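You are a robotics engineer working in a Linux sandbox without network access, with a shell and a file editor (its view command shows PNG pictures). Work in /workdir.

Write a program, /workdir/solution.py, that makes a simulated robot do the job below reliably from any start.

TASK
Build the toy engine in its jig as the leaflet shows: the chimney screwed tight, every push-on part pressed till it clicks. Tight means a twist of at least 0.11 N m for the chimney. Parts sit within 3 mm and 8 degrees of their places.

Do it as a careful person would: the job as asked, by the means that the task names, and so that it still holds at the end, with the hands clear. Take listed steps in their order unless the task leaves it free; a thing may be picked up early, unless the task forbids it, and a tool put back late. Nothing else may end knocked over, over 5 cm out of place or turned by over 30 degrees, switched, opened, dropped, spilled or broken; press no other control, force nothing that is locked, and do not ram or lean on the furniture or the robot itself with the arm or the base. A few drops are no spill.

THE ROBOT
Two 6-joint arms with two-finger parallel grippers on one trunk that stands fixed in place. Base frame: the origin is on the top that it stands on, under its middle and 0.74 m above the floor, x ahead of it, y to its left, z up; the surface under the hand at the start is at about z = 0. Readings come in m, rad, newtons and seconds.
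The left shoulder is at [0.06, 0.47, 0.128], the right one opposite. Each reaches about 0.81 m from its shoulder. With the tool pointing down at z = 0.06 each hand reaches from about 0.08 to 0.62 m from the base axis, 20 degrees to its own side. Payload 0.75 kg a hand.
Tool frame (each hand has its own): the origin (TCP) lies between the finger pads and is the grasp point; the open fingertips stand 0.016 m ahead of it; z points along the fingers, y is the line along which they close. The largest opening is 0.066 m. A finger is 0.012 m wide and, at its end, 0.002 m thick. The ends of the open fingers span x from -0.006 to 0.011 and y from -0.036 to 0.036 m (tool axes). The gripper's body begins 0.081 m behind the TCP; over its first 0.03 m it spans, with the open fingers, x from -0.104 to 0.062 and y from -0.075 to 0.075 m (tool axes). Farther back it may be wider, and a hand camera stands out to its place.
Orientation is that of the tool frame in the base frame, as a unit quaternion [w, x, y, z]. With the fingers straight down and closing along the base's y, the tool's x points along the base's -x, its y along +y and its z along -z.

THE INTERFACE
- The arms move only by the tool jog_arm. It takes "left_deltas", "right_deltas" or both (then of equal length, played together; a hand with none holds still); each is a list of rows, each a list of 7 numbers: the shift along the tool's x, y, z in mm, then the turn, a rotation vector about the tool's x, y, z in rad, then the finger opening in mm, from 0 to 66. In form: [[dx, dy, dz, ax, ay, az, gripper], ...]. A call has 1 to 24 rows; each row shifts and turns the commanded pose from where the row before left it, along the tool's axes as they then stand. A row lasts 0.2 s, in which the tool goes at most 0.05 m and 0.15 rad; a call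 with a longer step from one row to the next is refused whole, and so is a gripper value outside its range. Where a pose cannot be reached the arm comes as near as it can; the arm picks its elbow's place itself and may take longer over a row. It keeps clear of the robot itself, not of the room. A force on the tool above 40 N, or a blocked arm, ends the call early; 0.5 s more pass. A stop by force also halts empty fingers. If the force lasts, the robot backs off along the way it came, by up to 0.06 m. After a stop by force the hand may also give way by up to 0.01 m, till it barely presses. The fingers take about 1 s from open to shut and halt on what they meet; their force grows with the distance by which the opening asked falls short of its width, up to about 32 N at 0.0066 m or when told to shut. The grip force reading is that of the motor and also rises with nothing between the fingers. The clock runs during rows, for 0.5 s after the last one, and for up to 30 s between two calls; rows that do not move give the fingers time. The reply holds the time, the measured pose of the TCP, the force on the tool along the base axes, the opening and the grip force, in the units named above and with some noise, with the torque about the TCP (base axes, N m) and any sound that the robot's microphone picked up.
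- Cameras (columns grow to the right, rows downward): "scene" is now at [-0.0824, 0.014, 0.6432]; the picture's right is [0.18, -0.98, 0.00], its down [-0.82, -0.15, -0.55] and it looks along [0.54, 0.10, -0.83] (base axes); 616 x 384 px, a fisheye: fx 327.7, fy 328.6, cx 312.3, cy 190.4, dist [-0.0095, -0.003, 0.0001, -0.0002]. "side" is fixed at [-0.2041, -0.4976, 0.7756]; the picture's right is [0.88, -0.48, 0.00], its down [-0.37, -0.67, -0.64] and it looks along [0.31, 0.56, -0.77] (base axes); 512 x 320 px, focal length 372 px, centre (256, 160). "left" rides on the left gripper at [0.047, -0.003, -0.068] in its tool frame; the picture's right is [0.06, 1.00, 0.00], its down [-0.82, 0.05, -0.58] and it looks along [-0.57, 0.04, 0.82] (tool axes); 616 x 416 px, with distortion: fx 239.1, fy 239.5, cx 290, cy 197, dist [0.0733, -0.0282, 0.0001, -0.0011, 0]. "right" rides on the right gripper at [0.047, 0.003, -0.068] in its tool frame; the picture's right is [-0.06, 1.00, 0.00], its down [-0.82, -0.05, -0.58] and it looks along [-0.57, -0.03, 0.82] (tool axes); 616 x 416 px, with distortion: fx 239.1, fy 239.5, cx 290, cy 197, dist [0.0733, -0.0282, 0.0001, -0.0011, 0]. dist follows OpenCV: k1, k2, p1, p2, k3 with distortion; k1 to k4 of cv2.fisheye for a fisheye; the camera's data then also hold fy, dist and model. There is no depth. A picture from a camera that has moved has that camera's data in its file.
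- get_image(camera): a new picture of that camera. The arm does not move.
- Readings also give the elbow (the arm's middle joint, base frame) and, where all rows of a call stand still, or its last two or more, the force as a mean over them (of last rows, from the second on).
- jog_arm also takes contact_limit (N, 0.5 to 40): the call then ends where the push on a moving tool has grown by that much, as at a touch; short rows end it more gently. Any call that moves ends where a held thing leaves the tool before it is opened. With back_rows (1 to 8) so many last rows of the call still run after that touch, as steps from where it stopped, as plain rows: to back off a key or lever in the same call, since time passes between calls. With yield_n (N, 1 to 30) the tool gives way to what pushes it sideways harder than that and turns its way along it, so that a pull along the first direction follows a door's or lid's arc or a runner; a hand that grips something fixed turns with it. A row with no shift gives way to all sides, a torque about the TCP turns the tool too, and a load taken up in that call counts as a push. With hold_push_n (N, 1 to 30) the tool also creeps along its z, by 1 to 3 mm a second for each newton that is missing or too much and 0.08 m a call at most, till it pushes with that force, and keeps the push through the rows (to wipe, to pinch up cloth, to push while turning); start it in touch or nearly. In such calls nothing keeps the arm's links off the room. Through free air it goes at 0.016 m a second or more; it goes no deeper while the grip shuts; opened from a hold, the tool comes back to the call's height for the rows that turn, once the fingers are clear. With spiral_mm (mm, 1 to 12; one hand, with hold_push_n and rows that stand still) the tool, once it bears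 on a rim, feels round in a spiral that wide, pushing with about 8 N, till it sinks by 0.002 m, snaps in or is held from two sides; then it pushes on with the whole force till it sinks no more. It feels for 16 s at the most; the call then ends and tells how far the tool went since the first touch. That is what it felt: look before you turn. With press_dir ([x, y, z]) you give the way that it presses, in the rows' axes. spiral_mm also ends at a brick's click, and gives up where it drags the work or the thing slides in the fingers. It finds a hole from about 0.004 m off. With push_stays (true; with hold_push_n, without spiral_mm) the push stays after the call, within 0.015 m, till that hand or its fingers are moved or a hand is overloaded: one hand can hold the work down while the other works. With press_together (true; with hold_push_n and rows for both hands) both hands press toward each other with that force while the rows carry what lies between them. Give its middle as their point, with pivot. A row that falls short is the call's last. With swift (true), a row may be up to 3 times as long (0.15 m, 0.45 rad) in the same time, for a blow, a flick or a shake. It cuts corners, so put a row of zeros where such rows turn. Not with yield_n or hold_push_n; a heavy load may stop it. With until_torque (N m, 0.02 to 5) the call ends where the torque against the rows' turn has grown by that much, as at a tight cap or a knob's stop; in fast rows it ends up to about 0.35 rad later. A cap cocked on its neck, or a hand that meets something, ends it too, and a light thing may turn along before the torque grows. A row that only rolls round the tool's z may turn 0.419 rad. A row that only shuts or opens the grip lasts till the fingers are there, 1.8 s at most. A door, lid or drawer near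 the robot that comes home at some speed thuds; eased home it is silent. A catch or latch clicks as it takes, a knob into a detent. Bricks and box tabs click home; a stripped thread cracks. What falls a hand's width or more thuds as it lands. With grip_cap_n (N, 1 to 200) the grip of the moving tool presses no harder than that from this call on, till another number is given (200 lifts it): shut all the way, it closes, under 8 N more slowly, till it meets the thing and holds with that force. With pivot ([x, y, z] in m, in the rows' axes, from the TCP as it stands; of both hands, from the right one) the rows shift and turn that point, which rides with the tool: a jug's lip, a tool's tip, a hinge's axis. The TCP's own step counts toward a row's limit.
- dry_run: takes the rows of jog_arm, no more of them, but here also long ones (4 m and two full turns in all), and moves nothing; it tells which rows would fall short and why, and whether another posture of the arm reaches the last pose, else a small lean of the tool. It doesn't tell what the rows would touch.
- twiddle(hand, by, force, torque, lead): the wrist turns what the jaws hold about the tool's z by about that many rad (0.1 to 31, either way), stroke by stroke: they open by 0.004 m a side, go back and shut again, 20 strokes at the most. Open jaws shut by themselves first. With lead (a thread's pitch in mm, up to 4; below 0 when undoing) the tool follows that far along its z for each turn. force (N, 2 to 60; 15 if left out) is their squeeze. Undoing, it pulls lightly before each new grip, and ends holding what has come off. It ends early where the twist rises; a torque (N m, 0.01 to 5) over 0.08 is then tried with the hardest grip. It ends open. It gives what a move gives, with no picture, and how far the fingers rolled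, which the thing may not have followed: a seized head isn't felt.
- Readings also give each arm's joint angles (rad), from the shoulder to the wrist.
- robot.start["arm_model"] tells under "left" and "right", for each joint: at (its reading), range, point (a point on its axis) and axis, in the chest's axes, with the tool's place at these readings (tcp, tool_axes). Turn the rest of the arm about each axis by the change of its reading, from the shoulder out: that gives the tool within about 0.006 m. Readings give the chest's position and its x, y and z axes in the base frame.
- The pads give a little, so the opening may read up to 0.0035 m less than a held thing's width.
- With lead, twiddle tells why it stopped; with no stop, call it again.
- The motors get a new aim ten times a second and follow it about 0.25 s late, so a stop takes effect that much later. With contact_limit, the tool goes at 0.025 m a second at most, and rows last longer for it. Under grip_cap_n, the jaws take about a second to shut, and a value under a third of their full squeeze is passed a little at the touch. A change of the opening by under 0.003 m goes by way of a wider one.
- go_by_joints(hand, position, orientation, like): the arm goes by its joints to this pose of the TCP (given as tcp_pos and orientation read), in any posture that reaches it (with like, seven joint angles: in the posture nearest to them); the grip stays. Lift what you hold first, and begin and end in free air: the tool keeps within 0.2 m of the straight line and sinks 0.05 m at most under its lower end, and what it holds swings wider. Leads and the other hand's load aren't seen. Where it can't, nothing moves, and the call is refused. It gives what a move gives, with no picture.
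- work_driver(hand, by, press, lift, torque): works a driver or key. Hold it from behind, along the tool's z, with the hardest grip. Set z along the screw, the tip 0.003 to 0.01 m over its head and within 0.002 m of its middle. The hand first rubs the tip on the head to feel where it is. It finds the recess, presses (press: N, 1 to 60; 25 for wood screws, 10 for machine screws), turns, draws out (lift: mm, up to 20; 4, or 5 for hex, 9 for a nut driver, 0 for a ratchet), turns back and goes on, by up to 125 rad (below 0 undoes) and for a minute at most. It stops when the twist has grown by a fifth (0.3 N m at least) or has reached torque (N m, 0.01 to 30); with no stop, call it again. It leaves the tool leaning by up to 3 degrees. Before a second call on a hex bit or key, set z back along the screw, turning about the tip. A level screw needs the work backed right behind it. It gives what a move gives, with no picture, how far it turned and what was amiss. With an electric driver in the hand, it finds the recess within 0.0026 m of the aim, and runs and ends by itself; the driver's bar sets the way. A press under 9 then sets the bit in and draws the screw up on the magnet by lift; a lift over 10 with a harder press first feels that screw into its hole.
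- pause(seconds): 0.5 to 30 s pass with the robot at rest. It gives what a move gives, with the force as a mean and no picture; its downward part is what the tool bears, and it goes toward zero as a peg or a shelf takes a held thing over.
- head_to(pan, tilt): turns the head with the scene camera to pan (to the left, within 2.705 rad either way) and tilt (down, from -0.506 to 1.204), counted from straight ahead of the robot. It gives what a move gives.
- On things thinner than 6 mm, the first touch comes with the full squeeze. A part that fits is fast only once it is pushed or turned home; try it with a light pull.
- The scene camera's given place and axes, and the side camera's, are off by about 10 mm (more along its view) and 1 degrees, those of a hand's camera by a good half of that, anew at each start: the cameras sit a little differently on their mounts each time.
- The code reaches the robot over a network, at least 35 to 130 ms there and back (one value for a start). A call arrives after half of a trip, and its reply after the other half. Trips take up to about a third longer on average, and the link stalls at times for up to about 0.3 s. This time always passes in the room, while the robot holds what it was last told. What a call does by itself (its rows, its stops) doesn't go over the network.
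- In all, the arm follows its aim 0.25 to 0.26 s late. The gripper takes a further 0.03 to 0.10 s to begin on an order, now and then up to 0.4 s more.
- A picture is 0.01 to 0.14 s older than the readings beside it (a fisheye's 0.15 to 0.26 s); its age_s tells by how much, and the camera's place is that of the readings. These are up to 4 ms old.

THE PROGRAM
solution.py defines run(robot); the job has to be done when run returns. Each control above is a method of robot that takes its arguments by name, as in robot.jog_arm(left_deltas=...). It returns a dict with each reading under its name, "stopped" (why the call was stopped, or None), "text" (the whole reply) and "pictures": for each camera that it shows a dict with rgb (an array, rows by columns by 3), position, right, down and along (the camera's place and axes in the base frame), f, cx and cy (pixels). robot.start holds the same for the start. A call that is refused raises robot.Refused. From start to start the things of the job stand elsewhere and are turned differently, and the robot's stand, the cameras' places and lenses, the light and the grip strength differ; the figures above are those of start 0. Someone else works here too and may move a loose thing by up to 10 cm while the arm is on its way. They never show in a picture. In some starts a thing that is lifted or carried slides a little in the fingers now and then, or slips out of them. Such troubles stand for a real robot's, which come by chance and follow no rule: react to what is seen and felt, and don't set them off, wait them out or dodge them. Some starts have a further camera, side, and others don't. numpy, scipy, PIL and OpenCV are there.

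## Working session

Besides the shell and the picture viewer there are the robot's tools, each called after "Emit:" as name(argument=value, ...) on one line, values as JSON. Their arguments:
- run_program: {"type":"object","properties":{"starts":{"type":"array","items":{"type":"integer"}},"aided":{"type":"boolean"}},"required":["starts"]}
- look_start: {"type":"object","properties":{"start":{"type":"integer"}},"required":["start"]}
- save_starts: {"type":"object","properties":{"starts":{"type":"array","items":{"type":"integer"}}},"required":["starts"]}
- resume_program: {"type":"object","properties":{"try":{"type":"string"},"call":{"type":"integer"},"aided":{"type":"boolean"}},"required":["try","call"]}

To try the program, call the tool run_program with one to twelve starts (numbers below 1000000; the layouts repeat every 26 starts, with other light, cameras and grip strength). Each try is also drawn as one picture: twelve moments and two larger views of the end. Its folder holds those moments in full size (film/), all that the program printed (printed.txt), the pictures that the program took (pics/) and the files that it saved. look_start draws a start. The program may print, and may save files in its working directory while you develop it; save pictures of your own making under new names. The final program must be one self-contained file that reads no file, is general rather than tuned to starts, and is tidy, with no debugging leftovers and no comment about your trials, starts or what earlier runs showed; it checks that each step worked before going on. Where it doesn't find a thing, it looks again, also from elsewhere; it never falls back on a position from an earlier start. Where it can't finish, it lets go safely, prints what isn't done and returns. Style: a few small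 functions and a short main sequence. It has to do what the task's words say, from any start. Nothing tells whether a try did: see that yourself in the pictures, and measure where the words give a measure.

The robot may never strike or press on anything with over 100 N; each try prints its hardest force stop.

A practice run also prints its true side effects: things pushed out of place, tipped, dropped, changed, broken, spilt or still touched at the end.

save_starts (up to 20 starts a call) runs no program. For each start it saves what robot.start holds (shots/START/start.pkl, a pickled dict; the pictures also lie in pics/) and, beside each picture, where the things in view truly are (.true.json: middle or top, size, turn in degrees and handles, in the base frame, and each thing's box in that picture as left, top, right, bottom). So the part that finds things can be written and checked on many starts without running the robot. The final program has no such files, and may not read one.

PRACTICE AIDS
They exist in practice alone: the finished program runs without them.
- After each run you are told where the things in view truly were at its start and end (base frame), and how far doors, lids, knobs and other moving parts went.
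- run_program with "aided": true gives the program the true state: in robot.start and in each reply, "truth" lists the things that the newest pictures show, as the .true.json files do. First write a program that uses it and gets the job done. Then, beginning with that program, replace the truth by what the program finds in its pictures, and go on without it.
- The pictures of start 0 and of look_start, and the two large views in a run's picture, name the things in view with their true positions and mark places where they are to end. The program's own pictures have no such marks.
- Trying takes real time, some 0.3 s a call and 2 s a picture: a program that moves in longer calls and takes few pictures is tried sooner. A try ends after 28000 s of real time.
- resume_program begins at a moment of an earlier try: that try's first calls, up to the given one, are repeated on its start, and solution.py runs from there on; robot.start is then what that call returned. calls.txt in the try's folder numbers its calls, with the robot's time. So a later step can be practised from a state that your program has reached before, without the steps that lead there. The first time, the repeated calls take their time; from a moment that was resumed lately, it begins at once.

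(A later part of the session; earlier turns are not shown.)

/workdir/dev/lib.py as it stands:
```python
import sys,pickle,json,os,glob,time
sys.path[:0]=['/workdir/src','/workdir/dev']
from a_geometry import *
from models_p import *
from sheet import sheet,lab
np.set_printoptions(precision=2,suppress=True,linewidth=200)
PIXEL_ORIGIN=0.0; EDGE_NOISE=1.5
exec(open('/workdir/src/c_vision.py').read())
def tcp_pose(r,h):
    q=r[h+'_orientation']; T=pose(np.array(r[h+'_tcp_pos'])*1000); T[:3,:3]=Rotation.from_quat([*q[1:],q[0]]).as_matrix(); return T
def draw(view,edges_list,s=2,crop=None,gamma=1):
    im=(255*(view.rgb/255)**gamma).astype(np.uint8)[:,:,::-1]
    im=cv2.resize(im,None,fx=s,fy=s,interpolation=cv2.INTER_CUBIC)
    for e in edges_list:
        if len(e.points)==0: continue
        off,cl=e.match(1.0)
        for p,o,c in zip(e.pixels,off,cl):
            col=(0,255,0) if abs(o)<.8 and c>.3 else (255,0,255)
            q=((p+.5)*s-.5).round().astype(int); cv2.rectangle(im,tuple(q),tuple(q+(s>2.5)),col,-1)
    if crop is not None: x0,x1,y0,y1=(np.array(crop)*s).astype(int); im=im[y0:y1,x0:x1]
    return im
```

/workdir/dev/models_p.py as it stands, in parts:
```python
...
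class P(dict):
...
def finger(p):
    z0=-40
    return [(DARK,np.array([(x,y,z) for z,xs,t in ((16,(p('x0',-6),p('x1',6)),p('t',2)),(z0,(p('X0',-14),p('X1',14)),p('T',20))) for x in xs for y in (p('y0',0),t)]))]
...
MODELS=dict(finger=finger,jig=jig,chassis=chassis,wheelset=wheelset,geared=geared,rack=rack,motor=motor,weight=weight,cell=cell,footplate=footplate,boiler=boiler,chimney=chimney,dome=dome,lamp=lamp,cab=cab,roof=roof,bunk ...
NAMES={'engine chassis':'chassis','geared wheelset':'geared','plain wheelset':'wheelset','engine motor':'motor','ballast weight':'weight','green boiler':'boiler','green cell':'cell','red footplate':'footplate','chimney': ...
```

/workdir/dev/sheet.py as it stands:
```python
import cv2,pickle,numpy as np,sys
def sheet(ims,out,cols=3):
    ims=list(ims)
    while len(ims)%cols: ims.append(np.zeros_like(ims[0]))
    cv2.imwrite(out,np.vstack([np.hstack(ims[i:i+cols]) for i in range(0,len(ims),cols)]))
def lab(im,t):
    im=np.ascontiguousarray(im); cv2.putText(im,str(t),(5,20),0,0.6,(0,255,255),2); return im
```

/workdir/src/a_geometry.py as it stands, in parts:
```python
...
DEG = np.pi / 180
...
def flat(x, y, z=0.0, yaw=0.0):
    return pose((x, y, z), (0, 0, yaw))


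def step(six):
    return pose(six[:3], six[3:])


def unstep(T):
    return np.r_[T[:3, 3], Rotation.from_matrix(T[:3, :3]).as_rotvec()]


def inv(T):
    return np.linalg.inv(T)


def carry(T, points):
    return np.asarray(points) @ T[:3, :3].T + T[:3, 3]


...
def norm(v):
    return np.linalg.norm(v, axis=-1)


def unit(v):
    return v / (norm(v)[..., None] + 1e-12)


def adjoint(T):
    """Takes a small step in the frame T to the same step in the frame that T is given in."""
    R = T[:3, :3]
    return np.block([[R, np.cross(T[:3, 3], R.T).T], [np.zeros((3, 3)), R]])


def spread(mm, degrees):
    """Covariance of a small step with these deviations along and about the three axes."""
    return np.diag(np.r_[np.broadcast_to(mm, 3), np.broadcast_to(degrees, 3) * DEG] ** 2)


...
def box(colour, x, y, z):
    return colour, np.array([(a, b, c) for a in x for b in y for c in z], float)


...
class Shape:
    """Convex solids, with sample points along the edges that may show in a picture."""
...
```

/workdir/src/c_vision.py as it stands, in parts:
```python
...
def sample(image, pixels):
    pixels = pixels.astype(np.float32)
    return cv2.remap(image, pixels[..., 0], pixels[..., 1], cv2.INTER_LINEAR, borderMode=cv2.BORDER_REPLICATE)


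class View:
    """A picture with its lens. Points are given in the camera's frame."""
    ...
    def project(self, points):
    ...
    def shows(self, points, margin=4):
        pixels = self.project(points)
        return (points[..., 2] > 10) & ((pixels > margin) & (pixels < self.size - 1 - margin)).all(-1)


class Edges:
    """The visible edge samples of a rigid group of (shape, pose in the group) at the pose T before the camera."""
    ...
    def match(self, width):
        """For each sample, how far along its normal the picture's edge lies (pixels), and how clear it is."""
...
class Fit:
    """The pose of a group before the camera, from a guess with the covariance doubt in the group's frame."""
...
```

```bash
cd /workdir/dev && cat >> lib.py <<'E'
FP=pickle.load(open('/workdir/dev/fing.pkl','rb')); NOM=FP['NOM']
_fs=finger(P(FP['p']))+[box(DARK,(-14,19),(0,60),(-65,-38))]
FSH=[Shape(_fs,1.0),Shape([(c,p*[1,-1,1]) for c,p in _fs],1.0)]
def fingers(g,T=np.eye(4)): return [(FSH[0],T@flat(0,g/2)),(FSH[1],T@flat(0,-g/2))]
E
cat > ba.py <<'E'
from lib import *
class BA:
    def __init__(s): s.PP={k:P() for k in MODELS}; s.objs=[]; s.shots=[]
    def build(s):
        s.SH={k:Shape(f(s.PP[k])) for k,f in MODELS.items() if k!='finger'}
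    def group(s,sh,cam):
        ids=[]
        for i,o in enumerate(s.objs):
            if o['set'] in sh['sets']:
                c=carry(inv(cam)@o['T'],[[0,0,0],[60,0,0],[-60,0,0]])
                if sh['v'].shows(c,-40).any() and norm(c[0])<sh.get('range',330): ids.append(i)
        return ids,[(s.SH[s.objs[i]['kind']],inv(cam)@s.objs[i]['T']) for i in ids]
    def locate(s,sh,doubt,wide=True,only=None):
        ids,G=s.group(sh,sh['cam'])
        if only: G=[g for i,g in zip(ids,G) if s.objs[i]['kind'] in only]
        if not G: return 0,0
        f=Fit(sh['v'],G,np.eye(4),doubt,sh['occ'],wide); sh['cam']=sh['cam']@inv(f.pose); sh['q']=f.quality; return f.quality,f.count
    def iterate(s,w,free=True,damp=0.3,fixed=(),most=1500):
        s.build(); keys=[(k,n) for k in s.SH for n in s.PP[k]]; kix={k:i for i,k in enumerate(keys)}; n=len(keys)+1
        dP={}
        for k,nm in keys:
            q=P(s.PP[k]); q[nm]+=.01; dP[k,nm]=(np.vstack([c for _,c in MODELS[k](q)])-s.SH[k].corners)/.01
        no=len(s.objs); N=n+6*no+6*len(s.shots); H=np.zeros((N,N)); b=np.zeros(N)
        H[:n,:n]+=np.diag([damp if free and k not in fixed and k[0] not in fixed else 1e8 for k in keys]+[1]); s.res={}
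        for i,o in enumerate(s.objs):
            ix=n+6*i+np.arange(6); Di=np.linalg.inv(o['D']); H[np.ix_(ix,ix)]+=Di; b[ix]-=Di@unstep(inv(o['T0'])@o['T'])
        for j,sh in enumerate(s.shots):
            ci=n+6*no+6*j+np.arange(6); Di=np.linalg.inv(spread(10,3)); H[np.ix_(ci,ci)]+=Di
            if sh.get('bad'): continue
            ids,G=s.group(sh,sh['cam'])
            if not G: continue
            e=Edges(sh['v'],G,np.eye(4),sh['occ'],most); off,cl=e.match(w)
            wt=cl/(1+(off/(.6*w))**2)**2/1.5**2*np.where(norm(e.change)>.03,1,.5)
            lum=[sample(sh['v'].rgb,(e.pixels+(off+t)[:,None]*e.normal)[:,None])[:,0].mean(1) for t in (-2,2)]
            con=(lum[1]-lum[0])/(lum[1]+lum[0]+1); off=off-getattr(s,'bias',0)*con
            for m,i in enumerate(ids):
                I=e.member==m; k=s.objs[i]['kind']; S=s.SH[k]
                if not I.any(): continue
                Jo=e.slope[I]@adjoint(G[m][1]); en=S.ends[e.index[I]]; t=S.share[e.index[I]]
                Jp=np.array([((dP[k,nm][en[:,0]]*(1-t)+dP[k,nm][en[:,1]]*t)*Jo[:,:3]).sum(1) for nm in s.PP[k]]).T
                J=np.c_[Jp,con[I],Jo,e.slope[I]]; ix=np.r_[[kix[k,nm] for nm in s.PP[k]],n-1,n+6*i+np.arange(6),ci]
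                H[np.ix_(ix,ix)]+=(J.T*wt[I])@J; b[ix]+=J.T@(wt[I]*off[I]); s.res.setdefault(k,[]).append((cl*np.exp(-.5*off**2))[I&(norm(e.change)>.03)])
        d=np.linalg.solve(H,b); s.sd=dict(zip(keys,np.sqrt(np.diag(np.linalg.inv(H)))))
        for (k,nm),x in zip(keys,d): s.PP[k][nm]+=float(x)
        s.bias=getattr(s,'bias',0)+d[n-1]
        for i,o in enumerate(s.objs): o['T']=o['T']@step(d[n+6*i:n+6*i+6])
        for j,sh in enumerate(s.shots): sh['cam']=sh['cam']@inv(step(d[n+6*no+6*j:n+6*no+6*j+6]))
        s.build(); print(w,'bias %.2f'%s.bias,{k:round(float(np.concatenate(v).mean()),2) for k,v in s.res.items()})
    def show(s,j,sc=2,crop=None,gamma=1):
        sh=s.shots[j]; ids,G=s.group(sh,sh['cam']); return lab(draw(sh['v'],[Edges(sh['v'],G,np.eye(4),sh['occ'],4000)] if G else [],sc,crop,gamma),j)
    def zoom(s,j,i,size=600,gamma=.8,pt=None,half=None):
        sh=s.shots[j]; o=s.objs[i]; C=s.SH[o['kind']].corners
        uv=sh['v'].project(carry(inv(sh['cam'])@o['T'],C if pt is None else [pt])); c=(uv.min(0)+uv.max(0))/2; r=half or (uv.max(0)-uv.min(0)).max()/2+8
        r=min(r,208); c=np.clip(c,r,sh['v'].size-r); im=s.show(j,size/2/r,(c[0]-r,c[0]+r,c[1]-r,c[1]+r),gamma)
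        return lab(cv2.resize(im,(size,size)),j)
    def report(s,kinds=None):
        for k in kinds or s.SH: print(k,' '.join('%s=%.1f%s'%(n,v,'?' if s.sd[k,n]>.5 else '') for n,v in s.PP[k].items()))
def save(B): pickle.dump(B,open('/workdir/dev/ba.pkl','wb'))
def load(): return pickle.load(open('/workdir/dev/ba.pkl','rb'))
E
cat > ba1.py <<'E'
from ba import *
B=BA(); B.build()
L=pickle.load(open('/workdir/runs/006_start0/log.pkl','rb'))
for t in json.load(open('/workdir/shots/0/pics/000_scene.true.json'))['things']:
    k=NAMES.get(t['name'])
    if not k: continue
    c=np.array(t['centre'])*1000; w=k in('wheelset','geared')
    T=flat(c[0],c[1],26*w,t['yaw']*DEG)@flat(6.5*(k=='chassis'),0)
    B.objs.append(dict(kind=k,set=0,T=T,T0=T,D=spread((2 if k in('motor','footplate','chassis','lamp','boiler','cell') else .4,.4,.4 if w else .01),(.01,.01,.5))))
for k,T in (('jig',flat(150,20,0,-90*DEG)),('rack',flat(140,260,0,-90*DEG))): B.objs.append(dict(kind=k,set=0,T=T,T0=T,D=spread((10,10,.01),(.01,.01,1))))
for l in L:
    v=View(l['pic']); h=l['hand']; m=FP['mounts'][6+(h=='right')]
    B.shots.append(dict(v=v,hand=h,read=l['read'],tag=l['tag'],sets=(0,),mount=m,cam=v.given@inv(NOM[h])@m,occ=fingers(66,inv(m))))
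for j,sh in enumerate(B.shots):
    q=B.locate(sh,spread(5,2.5),only=[k for k in MODELS if k not in('jig','rack')]); q=B.locate(sh,spread(3,1),only=[k for k in MODELS if k not in('jig','rack')])
    e=unstep(sh['cam']@inv(sh['mount'])@NOM[sh['hand']]@inv(sh['v'].given)); print(j,'%.2f'%q[0],(e[3:]/DEG).round(0),end=' | ')
save(B)
sheet([B.show(j,1) for j in (0,3,11,22,32,56,69,74,82)],'/tmp/a.png')
E
time python ba1.py
```

```text
0 0.44 [-0.  2.  3.] | 1 0.47 [-1.  3.  4.] | 2 0.41 [1. 3. 3.] | 3 0.57 [0. 3. 4.] | 4 0.54 [0. 3. 4.] | 5 0.70 [-0.  4.  5.] | 6 0.66 [-0.  3.  4.] | 7 0.56 [-0.  1.  4.] | 8 0.28 [1. 2. 3.] | 9 0.54 [-1.  2.  5.] | 10 0.37 [-1.  1.  4.] | 11 0.33 [-0. -0.  5.] | 12 0.71 [1. 4. 4.] | 13 0.62 [0. 3. 4.] | 14 0.63 [-1.  3.  4.] | 15 0.58 [-2.  2.  5.] | 16 0.65 [-0.  1.  4.] | 17 0.41 [-1.  1.  5.] | 18 0.49 [-1.  1.  4.] | 19 0.39 [-2.  1.  5.] | 20 0.50 [-1.  2.  6.] | 21 0.43 [-1.  3.  5.] | 22 0.26 [-2.  2.  6.] | 23 0.38 [-1.  4.  5.] | 24 0.44 [-1.  4.  5.] | 25 0.32 [-0.  2.  5.] | 26 0.45 [-1.  4.  5.] | 27 0.48 [-2.  4.  5.] | 28 0.33 [-1.  3.  5.] | 29 0.36 [-1.  4.  4.] | 30 0.37 [-2.  4.  5.] | 31 0.53 [0. 3. 5.] | 32 0.61 [1. 2. 5.] | 33 0.59 [-0.  4.  5.] | 34 0.48 [-1.  3.  5.] | 35 0.47 [1. 3. 5.] | 36 0.54 [0. 4. 5.] | 37 0.60 [1. 2. 6.] | 38 0.48 [-1.  2.  5.] | 39 0.51 [0. 4. 6.] | 40 0.46 [1. 5. 5.] | 41 0.55 [0. 2. 6.] | 42 0.36 [1. 2. 5.] | 43 0.43 [-1.  3.  5.] | 44 0.47 [1. 4. 5.] | 45 0.46 [-1.  1.  5.] | 46 0.54 [2. 2. 5.] | 47 0.55 [2. 2. 5.] | 48 0.64 [-1.  2.  2.] | 49 0.61 [1. 3. 2.] | 50 0.72 [-1.  1.  1.] | 51 0.71 [-1.  1.  1.] | 52 0.75 [-1.  2.  1.] | 53 0.79 [1. 2. 2.] | 54 0.74 [-0.  1.  1.] | 55 0.63 [0. 0. 1.] | 56 0.77 [-1.  2.  1.] | 57 0.78 [1. 2. 2.] | 58 0.60 [-0.  1.  1.] | 59 0.71 [0. 0. 1.] | 60 0.77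 [-1.  3.  1.] | 61 0.72 [2. 0. 1.] | 62 0.51 [-1.  0.  1.] | 63 0.51 [-1.  0.  2.] | 64 0.49 [ 0. -1.  1.] | 65 0.81 [-1.  1.  1.] | 66 0.71 [0. 1. 2.] | 67 0.79 [-1.  3.  0.] | 68 0.58 [-3.  1.  2.] | 69 0.59 [-2.  1.  1.] | 70 0.55 [-2.  1.  1.] | 71 0.49 [-1. -0.  1.] | 72 0.48 [-1. -0.  1.] | 73 0.48 [1. 2. 1.] | 74 0.49 [-1.  1.  1.] | 75 0.55 [-2. -0.  1.] | 76 0.46 [1. 1. 1.] | 77 0.50 [-1.  1.  1.] | 78 0.55 [-1.  0.  1.] | 79 0.53 [-0.  1.  1.] | 80 0.64 [-1.  1.  1.] | 81 0.62 [-1.  2.  2.] | 82 0.65 [-2.  1.  1.] | 83 0.59 [-2.  1.  1.] | 84 0.58 [-2.  1.  1.] | 85 0.57 [-2.  1.  1.] | 86 0.58 [-2.  1.  1.] | 87 0.58 [-2.  1.  1.] | 88 0.58 [-2.  1.  1.] | 89 0.56 [1. 0. 1.] | 
real	1m40.018s
user	1m3.160s
sys	0m37.023s
```

View /tmp/a.png

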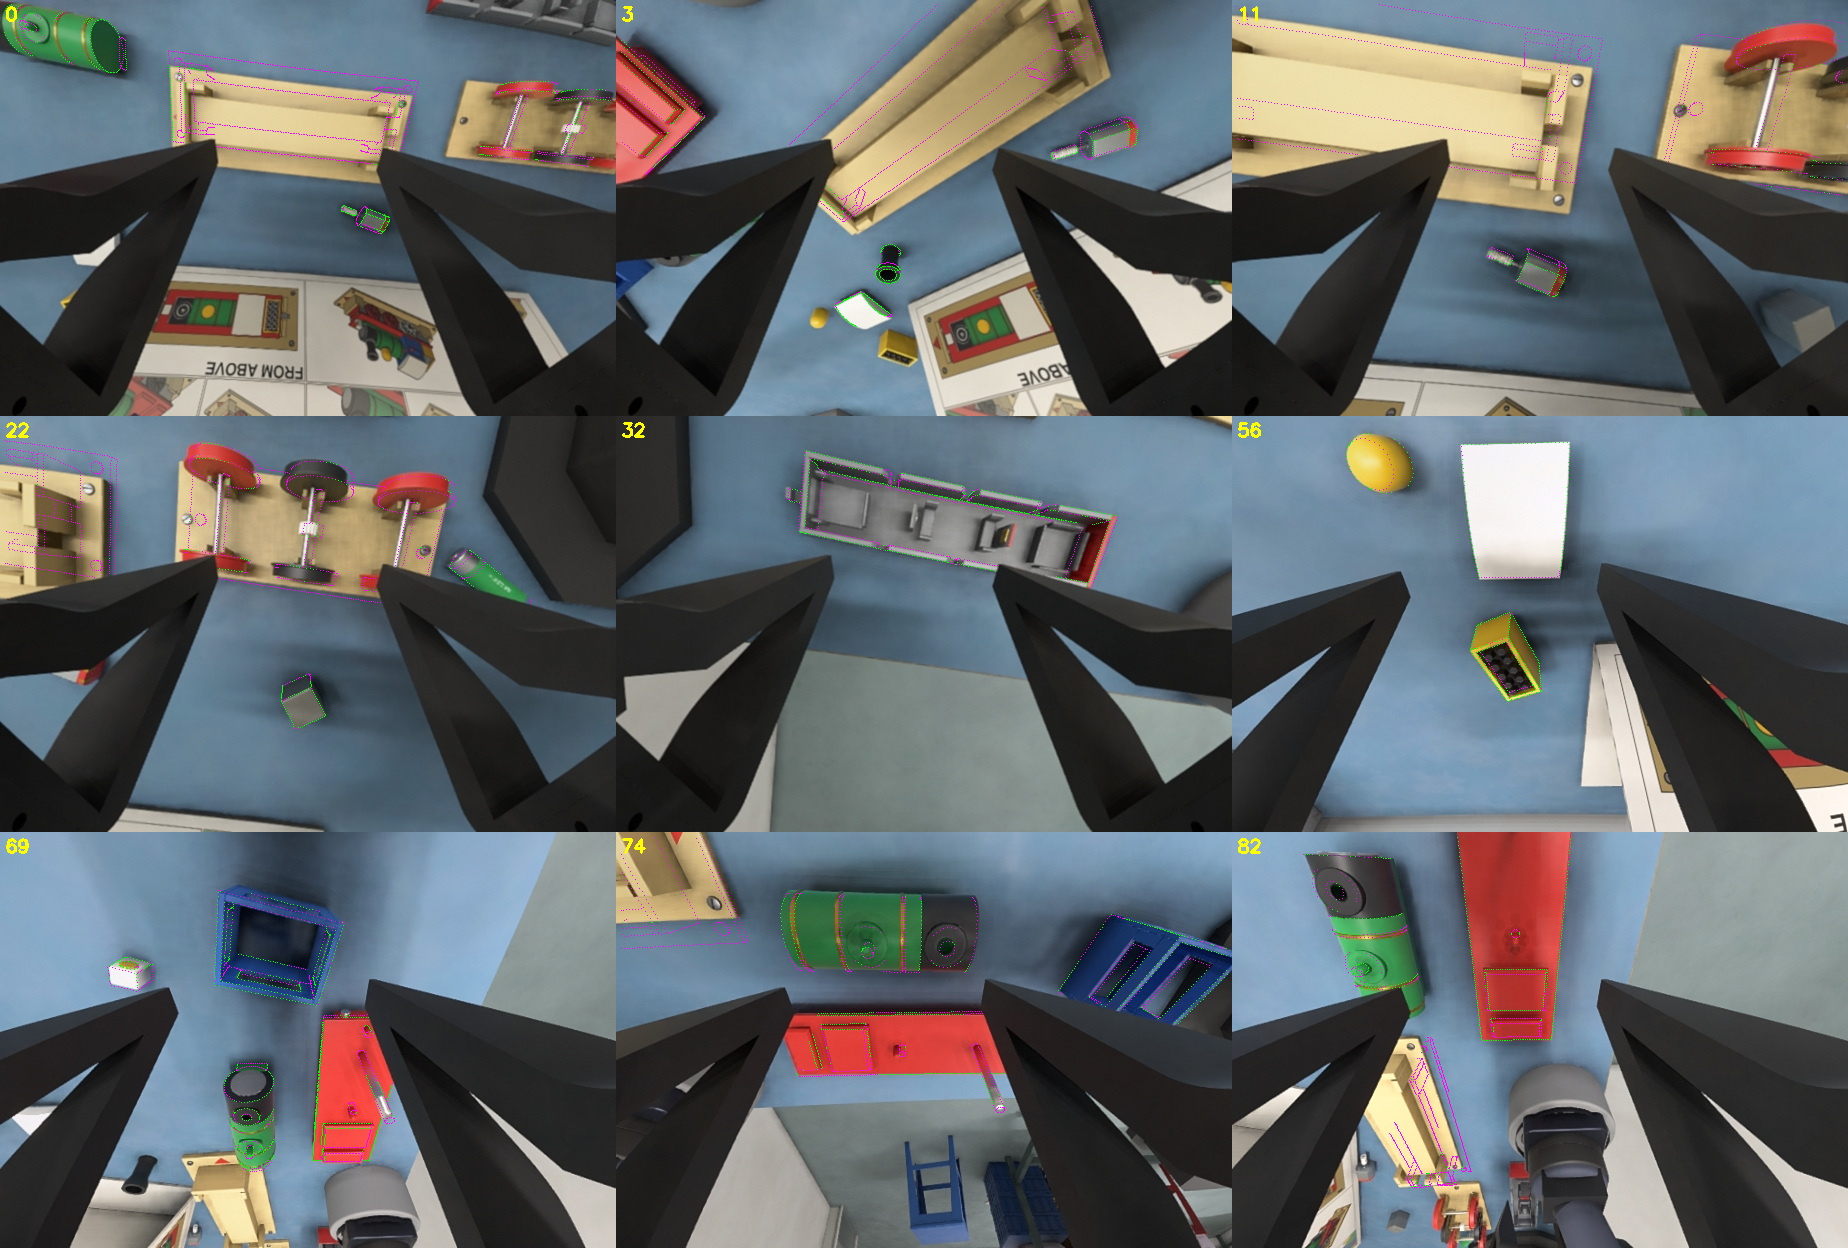

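```bash
cd /workdir/dev && sed -i '1a os.environ["OMP_NUM_THREADS"]="1";os.environ["OPENBLAS_NUM_THREADS"]="1"' lib.py && cat >> ba.py <<'E'
def ray(sh,uv):
    v=sh['v']; p=np.r_[(np.array(uv)-v.centre)/v.focal,1.]
    for _ in range(30): p[:2]-=(v.project(p)-uv)/v.focal*.8
    return sh['cam'][:3,3],unit(sh['cam'][:3,:3]@p)
def back(sh,uv,z): o,d=ray(sh,uv); return o+d*(z-o[2])/d[2]
def tri(*obs):
    A=np.zeros((3,3));b=np.zeros(3)
    for sh,uv in obs: o,d=ray(sh,uv); M=np.eye(3)-np.outer(d,d); A+=M;b+=M@o
    return np.linalg.solve(A,b)
E
cat > ba2.py <<'E'
from ba import *
B=load(); S=B.shots
for j,uv in ((11,(359,67)),(11,(338,213)),(11,(345,80)),(11,(327,199)),(0,(170,67)),(0,(179,77)),(0,(411,95)),(14,(252,148)),(14,(264,136)),(22,(187,103)),(22,(425,134)),(22,(175,146)),(11,(447,45)),(11,(424,178))): print(j,uv,back(S[j],uv,5))
fx=[k for k in MODELS if k not in('jig','rack')]
objs=B.objs; B.objs=objs[:-2]
for w in (3,2.5,2,2,1.5): B.iterate(w)
B.objs=objs; save(B); B.report(); S=B.shots
for j,uv in ((11,(359,67)),(11,(338,213)),(11,(345,80)),(11,(327,199)),(0,(170,67)),(0,(179,77)),(0,(411,95)),(14,(252,148)),(14,(264,136)),(22,(187,103)),(22,(425,134)),(22,(175,146)),(11,(447,45)),(11,(424,178))): print(j,uv,back(S[j],uv,5))
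E
time python ba2.py
```

```text
11 (359, 67) [125.89 126.91   5.  ]
11 (338, 213) [206.77 129.45   5.  ]
11 (345, 80) [132.95 120.66   5.  ]
11 (327, 199) [199.05 121.49   5.  ]
0 (170, 67) [124.65 -89.14   5.  ]
0 (179, 77) [131.58 -81.77   5.  ]
0 (411, 95) [123.89 127.09   5.  ]
14 (252, 148) [125.32 -90.51   5.  ]
14 (264, 136) [132.32 -81.79   5.  ]
22 (187, 103) [141.33 178.78   5.  ]
22 (425, 134) [138.33 334.58   5.  ]
22 (175, 146) [169.83 172.7    5.  ]
11 (447, 45) [110.84 169.9    5.  ]
11 (424, 178) [179.59 175.17   5.  ]
3 bias -0.27 {'geared': 0.29, 'wheelset': 0.35, 'motor': 0.49, 'boiler': 0.51, 'chassis': 0.48, 'footplate': 0.57, 'chimney': 0.77, 'roof': 0.74, 'bunker': 0.7, 'dome': 0.74, 'lamp': 0.53, 'cab': 0.56, 'weight': 0.33, 'cell': 0.43}
2.5 bias -0.31 {'geared': 0.34, 'wheelset': 0.39, 'motor': 0.56, 'boiler': 0.7, 'chassis': 0.6, 'footplate': 0.64, 'chimney': 0.8, 'roof': 0.84, 'bunker': 0.73, 'dome': 0.8, 'lamp': 0.62, 'cab': 0.64, 'weight': 0.49, 'cell': 0.52}
2 bias -0.28 {'geared': 0.38, 'wheelset': 0.44, 'motor': 0.58, 'boiler': 0.73, 'chassis': 0.64, 'footplate': 0.67, 'chimney': 0.84, 'roof': 0.85, 'bunker': 0.73, 'dome': 0.81, 'lamp': 0.65, 'cab': 0.69, 'weight': 0.51, 'cell': 0.55}
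2 bias -0.28 {'geared': 0.41, 'wheelset': 0.48, 'motor': 0.61, 'boiler': 0.73, 'chassis': 0.61, 'footplate': 0.68, 'chimney': 0.86, 'roof': 0.85, 'bunker': 0.72, 'dome': 0.82, 'lamp': 0.66, 'cab': 0.71, 'weight': 0.53, 'cell': 0.59}
1.5 bias -0.27 {'geared': 0.42, 'wheelset': 0.51, 'motor': 0.62, 'boiler': 0.74, 'chassis': 0.62, 'footplate': 0.69, 'chimney': 0.87, 'roof': 0.85, 'bunker': 0.73, 'dome': 0.85, 'lamp': 0.67, 'cab': 0.71, 'weight': 0.53, 'cell': 0.6}
jig L=110.0? W=38.0? h=5.0? bed=16.0? H=28.0? ix=85.5? iy=20.5? t=6.0? c=2.5? cz=4.0? l=71.0? g=5.0? bw=17.0? sx=102.0? sy=30.0? sr=3.5? sh=1.0?
chassis L=85.2 W=20.0 H=19.6 t=2.4 f=0.1 a0=-40.1 a1=3.9 a2=48.1 s=2.5 c=2.6 cz=5.1 rt=2.3 az=1.8 k0=4.4 k1=5.5?
wheelset o=28.3 i=21.3 r=17.3 R=19.0 ft=1.1 ar=0.5
geared o=28.2 i=21.3 r=17.4 R=19.0 ft=1.2 ar=0.8 gr=4.9 gw=3.1
rack L=80.0? W=36.0? h=4.0? sx=73.0? sr=3.5?
motor w=9.5 h=7.3 a=6.6 b=2.4 x0=-23.1? x1=-18.9? x2=1.5? wr=2.6 w0=9.3? w1=24.0?
weight w=10.6 h=21.2
cell r=7.1 x0=-24.9? x1=13.2? x2=24.2?
footplate L=85.0 W=29.0 z0=15.2 z1=15.8 c=0.9 ph=5.6 sk0=-82.0 sk1=81.5 skw=14.0 b0=-81.0 b1=-64.5 bw=19.5 c0=-54.5 c1=-24.3 cw=21.3 p1=0.4 pr=2.3 p1h=7.4? p2=77.7 p2r=1.9 p2h=6.2 sx=55.5 sr=2.8 sh=69.3
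boiler r=17.9 zc=22.8 x0=-43.7? x1=17.8? x2=43.5? r2=18.0 bx0=-43.7? bx1=43.3? bw=11.8 bh=10.3? n0=-38.8? nw=1.0 n1=-19.8? n2=9.1? dx=-6.6? cx=29.0? dz=41.7 cz=41.9 dr=9.4 pr=2.7 pz=49.8 cr=9.8 hr=3.7
chimney H=29.0 R=11.5 fr=9.9 fh=-0.1 r=9.8 z1=19.6 z2=24.7 hr=7.9
dome r=9.4 z1=10.7? r2=8.5 z2=14.0? r3=5.7? z3=16.6? H=18.0?
lamp a=5.2 b=6.7 H=17.3 lz=11.4 lr=4.4 lt=1.1
cab a=18.8 b=24.8 H=43.7 t=2.3 w0=22.7 w1=37.0 u=12.0 v=16.9
roof a=20.6 b=27.5 z0=6.4 z1=8.6 H=14.3 pa=15.8? pb=20.4?
bunker a=11.4 b=22.9 H=23.6 t=2.3 cz=20.7
11 (359, 67) [123.98 128.31   5.  ]
11 (338, 213) [205.81 130.     5.  ]
11 (345, 80) [131.16 121.88   5.  ]
11 (327, 199) [198.04 122.09   5.  ]
0 (170, 67) [124.08 -89.68   5.  ]
0 (179, 77) [131.06 -82.22   5.  ]
0 (411, 95) [123.25 127.93   5.  ]
14 (252, 148) [124.24 -91.51   5.  ]
14 (264, 136) [131.29 -82.66   5.  ]
22 (187, 103) [140.41 181.29   5.  ]
22 (425, 134) [139.37 336.68   5.  ]
22 (175, 146) [168.6  175.09   5.  ]
11 (447, 45) [108.8  172.25   5.  ]
11 (424, 178) [178.81 176.39   5.  ]
real	0m26.423s
user	0m19.010s
sys	0m6.265s
```

```bash
cd /workdir/dev && cat > ba3.py <<'E'
from ba import *
B=load(); S=B.shots
B.PP['jig'].update(W=41,sy=33.5,H=30,bed=20); B.PP['rack'].update(L=86,W=35,sx=78)
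B.objs[-2]['T']=B.objs[-2]['T0']=flat(165,20,0,-90*DEG)
B.PP['wheelset']['ar']=B.PP['geared']['ar']=2.; B.PP['chimney'].update(fh=3,r=8.7); B.PP['footplate'].update(z0=13,z1=16,ph=5); B.PP['chassis'].update(f=2.4,az=7)
for w in (3,2.5,2,2,1.5,1.5): B.iterate(w)
for j,sh in enumerate(S): B.locate(sh,spread(2,.7))
for w in (2,1.5,1.5,1,1): B.iterate(w)
save(B); B.report(['jig','rack','chassis','wheelset','geared']); print([o['kind'] for o in B.objs]); print([(j,round(s['q'],2)) for j,s in enumerate(S) if s['q']<.5])
J=len(B.objs)-2
sheet([B.zoom(8,J,pt=(-85,0,20),half=80),B.zoom(11,J,pt=(-85,0,20),half=80),B.zoom(14,J,pt=(85,0,20),half=80),B.zoom(21,J,pt=(-85,0,20),half=80),B.zoom(22,1,half=80),B.zoom(24,1,half=80)],'/tmp/a.png')
E
time python ba3.py | tail -8
```

```text
1 bias -0.31 {'geared': 0.59, 'wheelset': 0.63, 'motor': 0.62, 'boiler': 0.73, 'jig': 0.78, 'rack': 0.82, 'chassis': 0.67, 'footplate': 0.69, 'chimney': 0.88, 'roof': 0.84, 'bunker': 0.73, 'dome': 0.86, 'lamp': 0.67, 'cab': 0.71, 'weight': 0.54, 'cell': 0.63}
jig L=109.7 W=41.7 h=5.1 bed=21.3 H=30.6 ix=85.6 iy=18.9 t=8.1 c=2.0 cz=9.0? l=72.1 g=5.0 bw=18.8 sx=101.9 sy=34.0 sr=3.6 sh=0.7
rack L=84.8 W=33.8 h=4.2 sx=78.0 sr=3.6
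chassis L=85.2 W=20.0 H=19.5 t=2.3 f=-0.0 a0=-40.1 a1=3.9 a2=48.1 s=2.5 c=2.6 cz=5.1 rt=2.3 az=0.1 k0=4.6 k1=4.5
wheelset o=28.3 i=21.3 r=17.4 R=19.0 ft=1.2 ar=1.8
geared o=28.3 i=21.3 r=17.4 R=19.1 ft=1.3 ar=1.4 gr=5.1 gw=2.9
['chassis', 'geared', 'wheelset', 'wheelset', 'motor', 'weight', 'boiler', 'cell', 'footplate', 'chimney', 'dome', 'lamp', 'cab', 'roof', 'bunker', 'jig', 'rack']
[]
real	1m44.126s
user	1m15.440s
sys	0m25.251s
```

View /tmp/a.png

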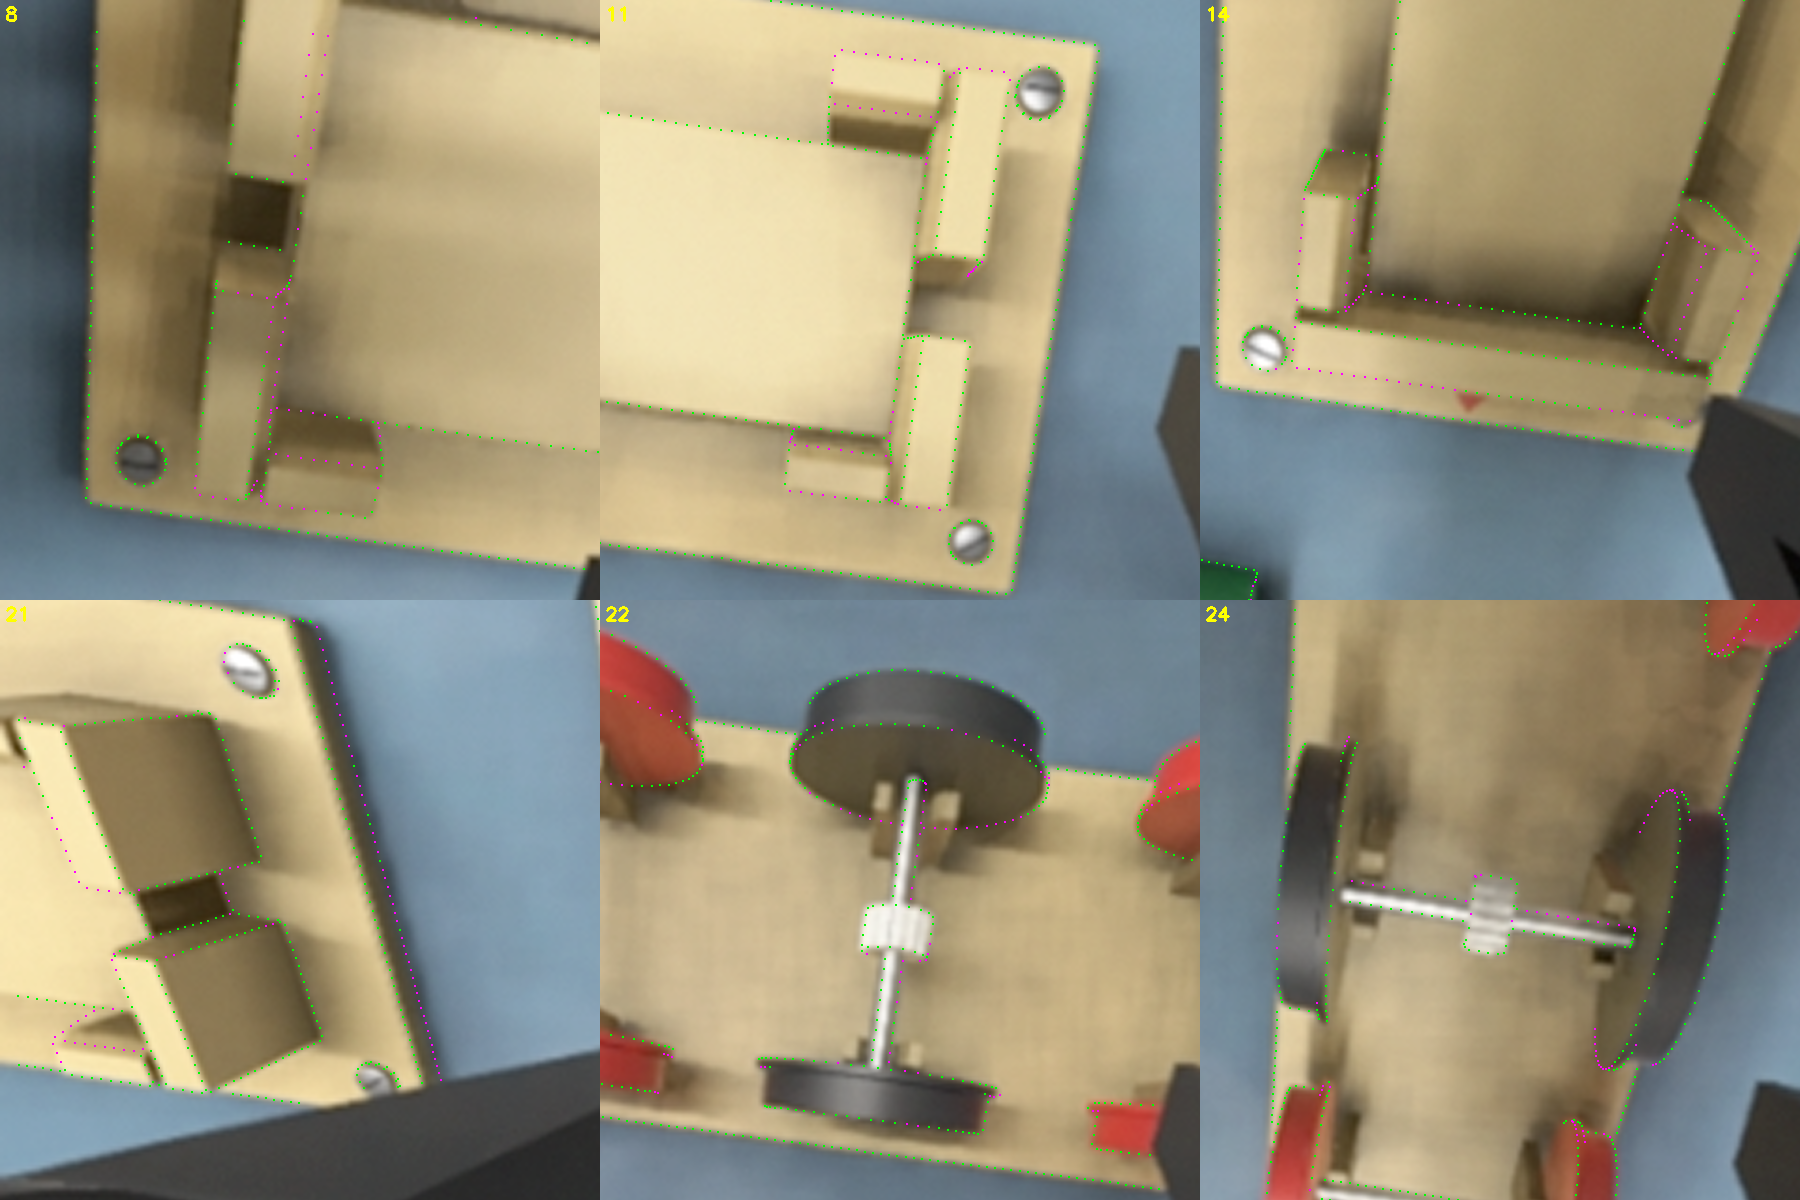

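```bash
cd /workdir/dev && cat >> ba.py <<'E'
def ortho(sh,T,plane,at,ur,vr,s=14,gamma=.7):
    u,v=np.meshgrid(np.arange(ur[0],ur[1],1/s),np.arange(vr[1],vr[0],-1/s))
    Pt=np.insert(np.stack([u,v],-1),plane,at,axis=-1)
    uv=sh['v'].project(carry(inv(sh['cam'])@T,Pt)).astype(np.float32)
    im=cv2.remap(sh['v'].rgb,uv[...,0],uv[...,1],cv2.INTER_CUBIC); im=np.ascontiguousarray((255*np.clip(im/255,0,1)**gamma).astype(np.uint8)[:,:,::-1])
    for a in range(int(np.ceil(ur[0]/5))*5,int(ur[1]),5):
        for b in range(int(np.ceil(vr[0]/5))*5,int(vr[1])+1,5):
            p=(int((a-ur[0])*s),int((vr[1]-b)*s)); cv2.circle(im,p,1+(a%10==0 and b%10==0),(0,255,255),-1)
            if a%10==0 and b==int(np.ceil(vr[0]/5))*5: cv2.putText(im,str(a),(p[0]-10,p[1]-5),0,.45,(0,0,255),1)
    return im
def local(sh,T,uv,z): o,d=ray(sh,uv); o=carry(inv(T),o); d=T[:3,:3].T@d; return o+d*(z-o[2])/d[2]
E
cat > t2.py <<'E'
from ba import *
B=load(); S=B.shots; T=B.objs[0]['T']
for j in range(31,48): print(j,carry(inv(T),S[j]['cam'][:3,3]).round(0),end=' ')
rows=[np.hstack([ortho(S[a],T,2,z,(-100,0),(-22,22),9),ortho(S[b],T,2,z,(-12,88),(-22,22),9)]) for a,b,z in ((37,45,12),(36,44,12),(41,41,12),(38,46,12))]
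cv2.imwrite('/tmp/a.png',np.vstack(rows))
E
python t2.py
```

```text
31 [-24.  36. 166.] 32 [-26. -22. 163.] 33 [-44.  20. 163.] 34 [-50.  -8. 164.] 35 [ 17.  -4. 169.] 36 [-73.  24. 136.] 37 [-76. -19. 135.] 38 [-48.  -7. 140.] 39 [-89. -10. 136.] 40 [-27.  29. 135.] 41 [-26. -17. 135.] 42 [  2.  -5. 141.] 43 [-38.  -8. 137.] 44 [ 23.  32. 137.] 45 [ 25. -14. 135.] 46 [ 38.  -7. 140.] 47 [ 38.  -7. 140.] 
```

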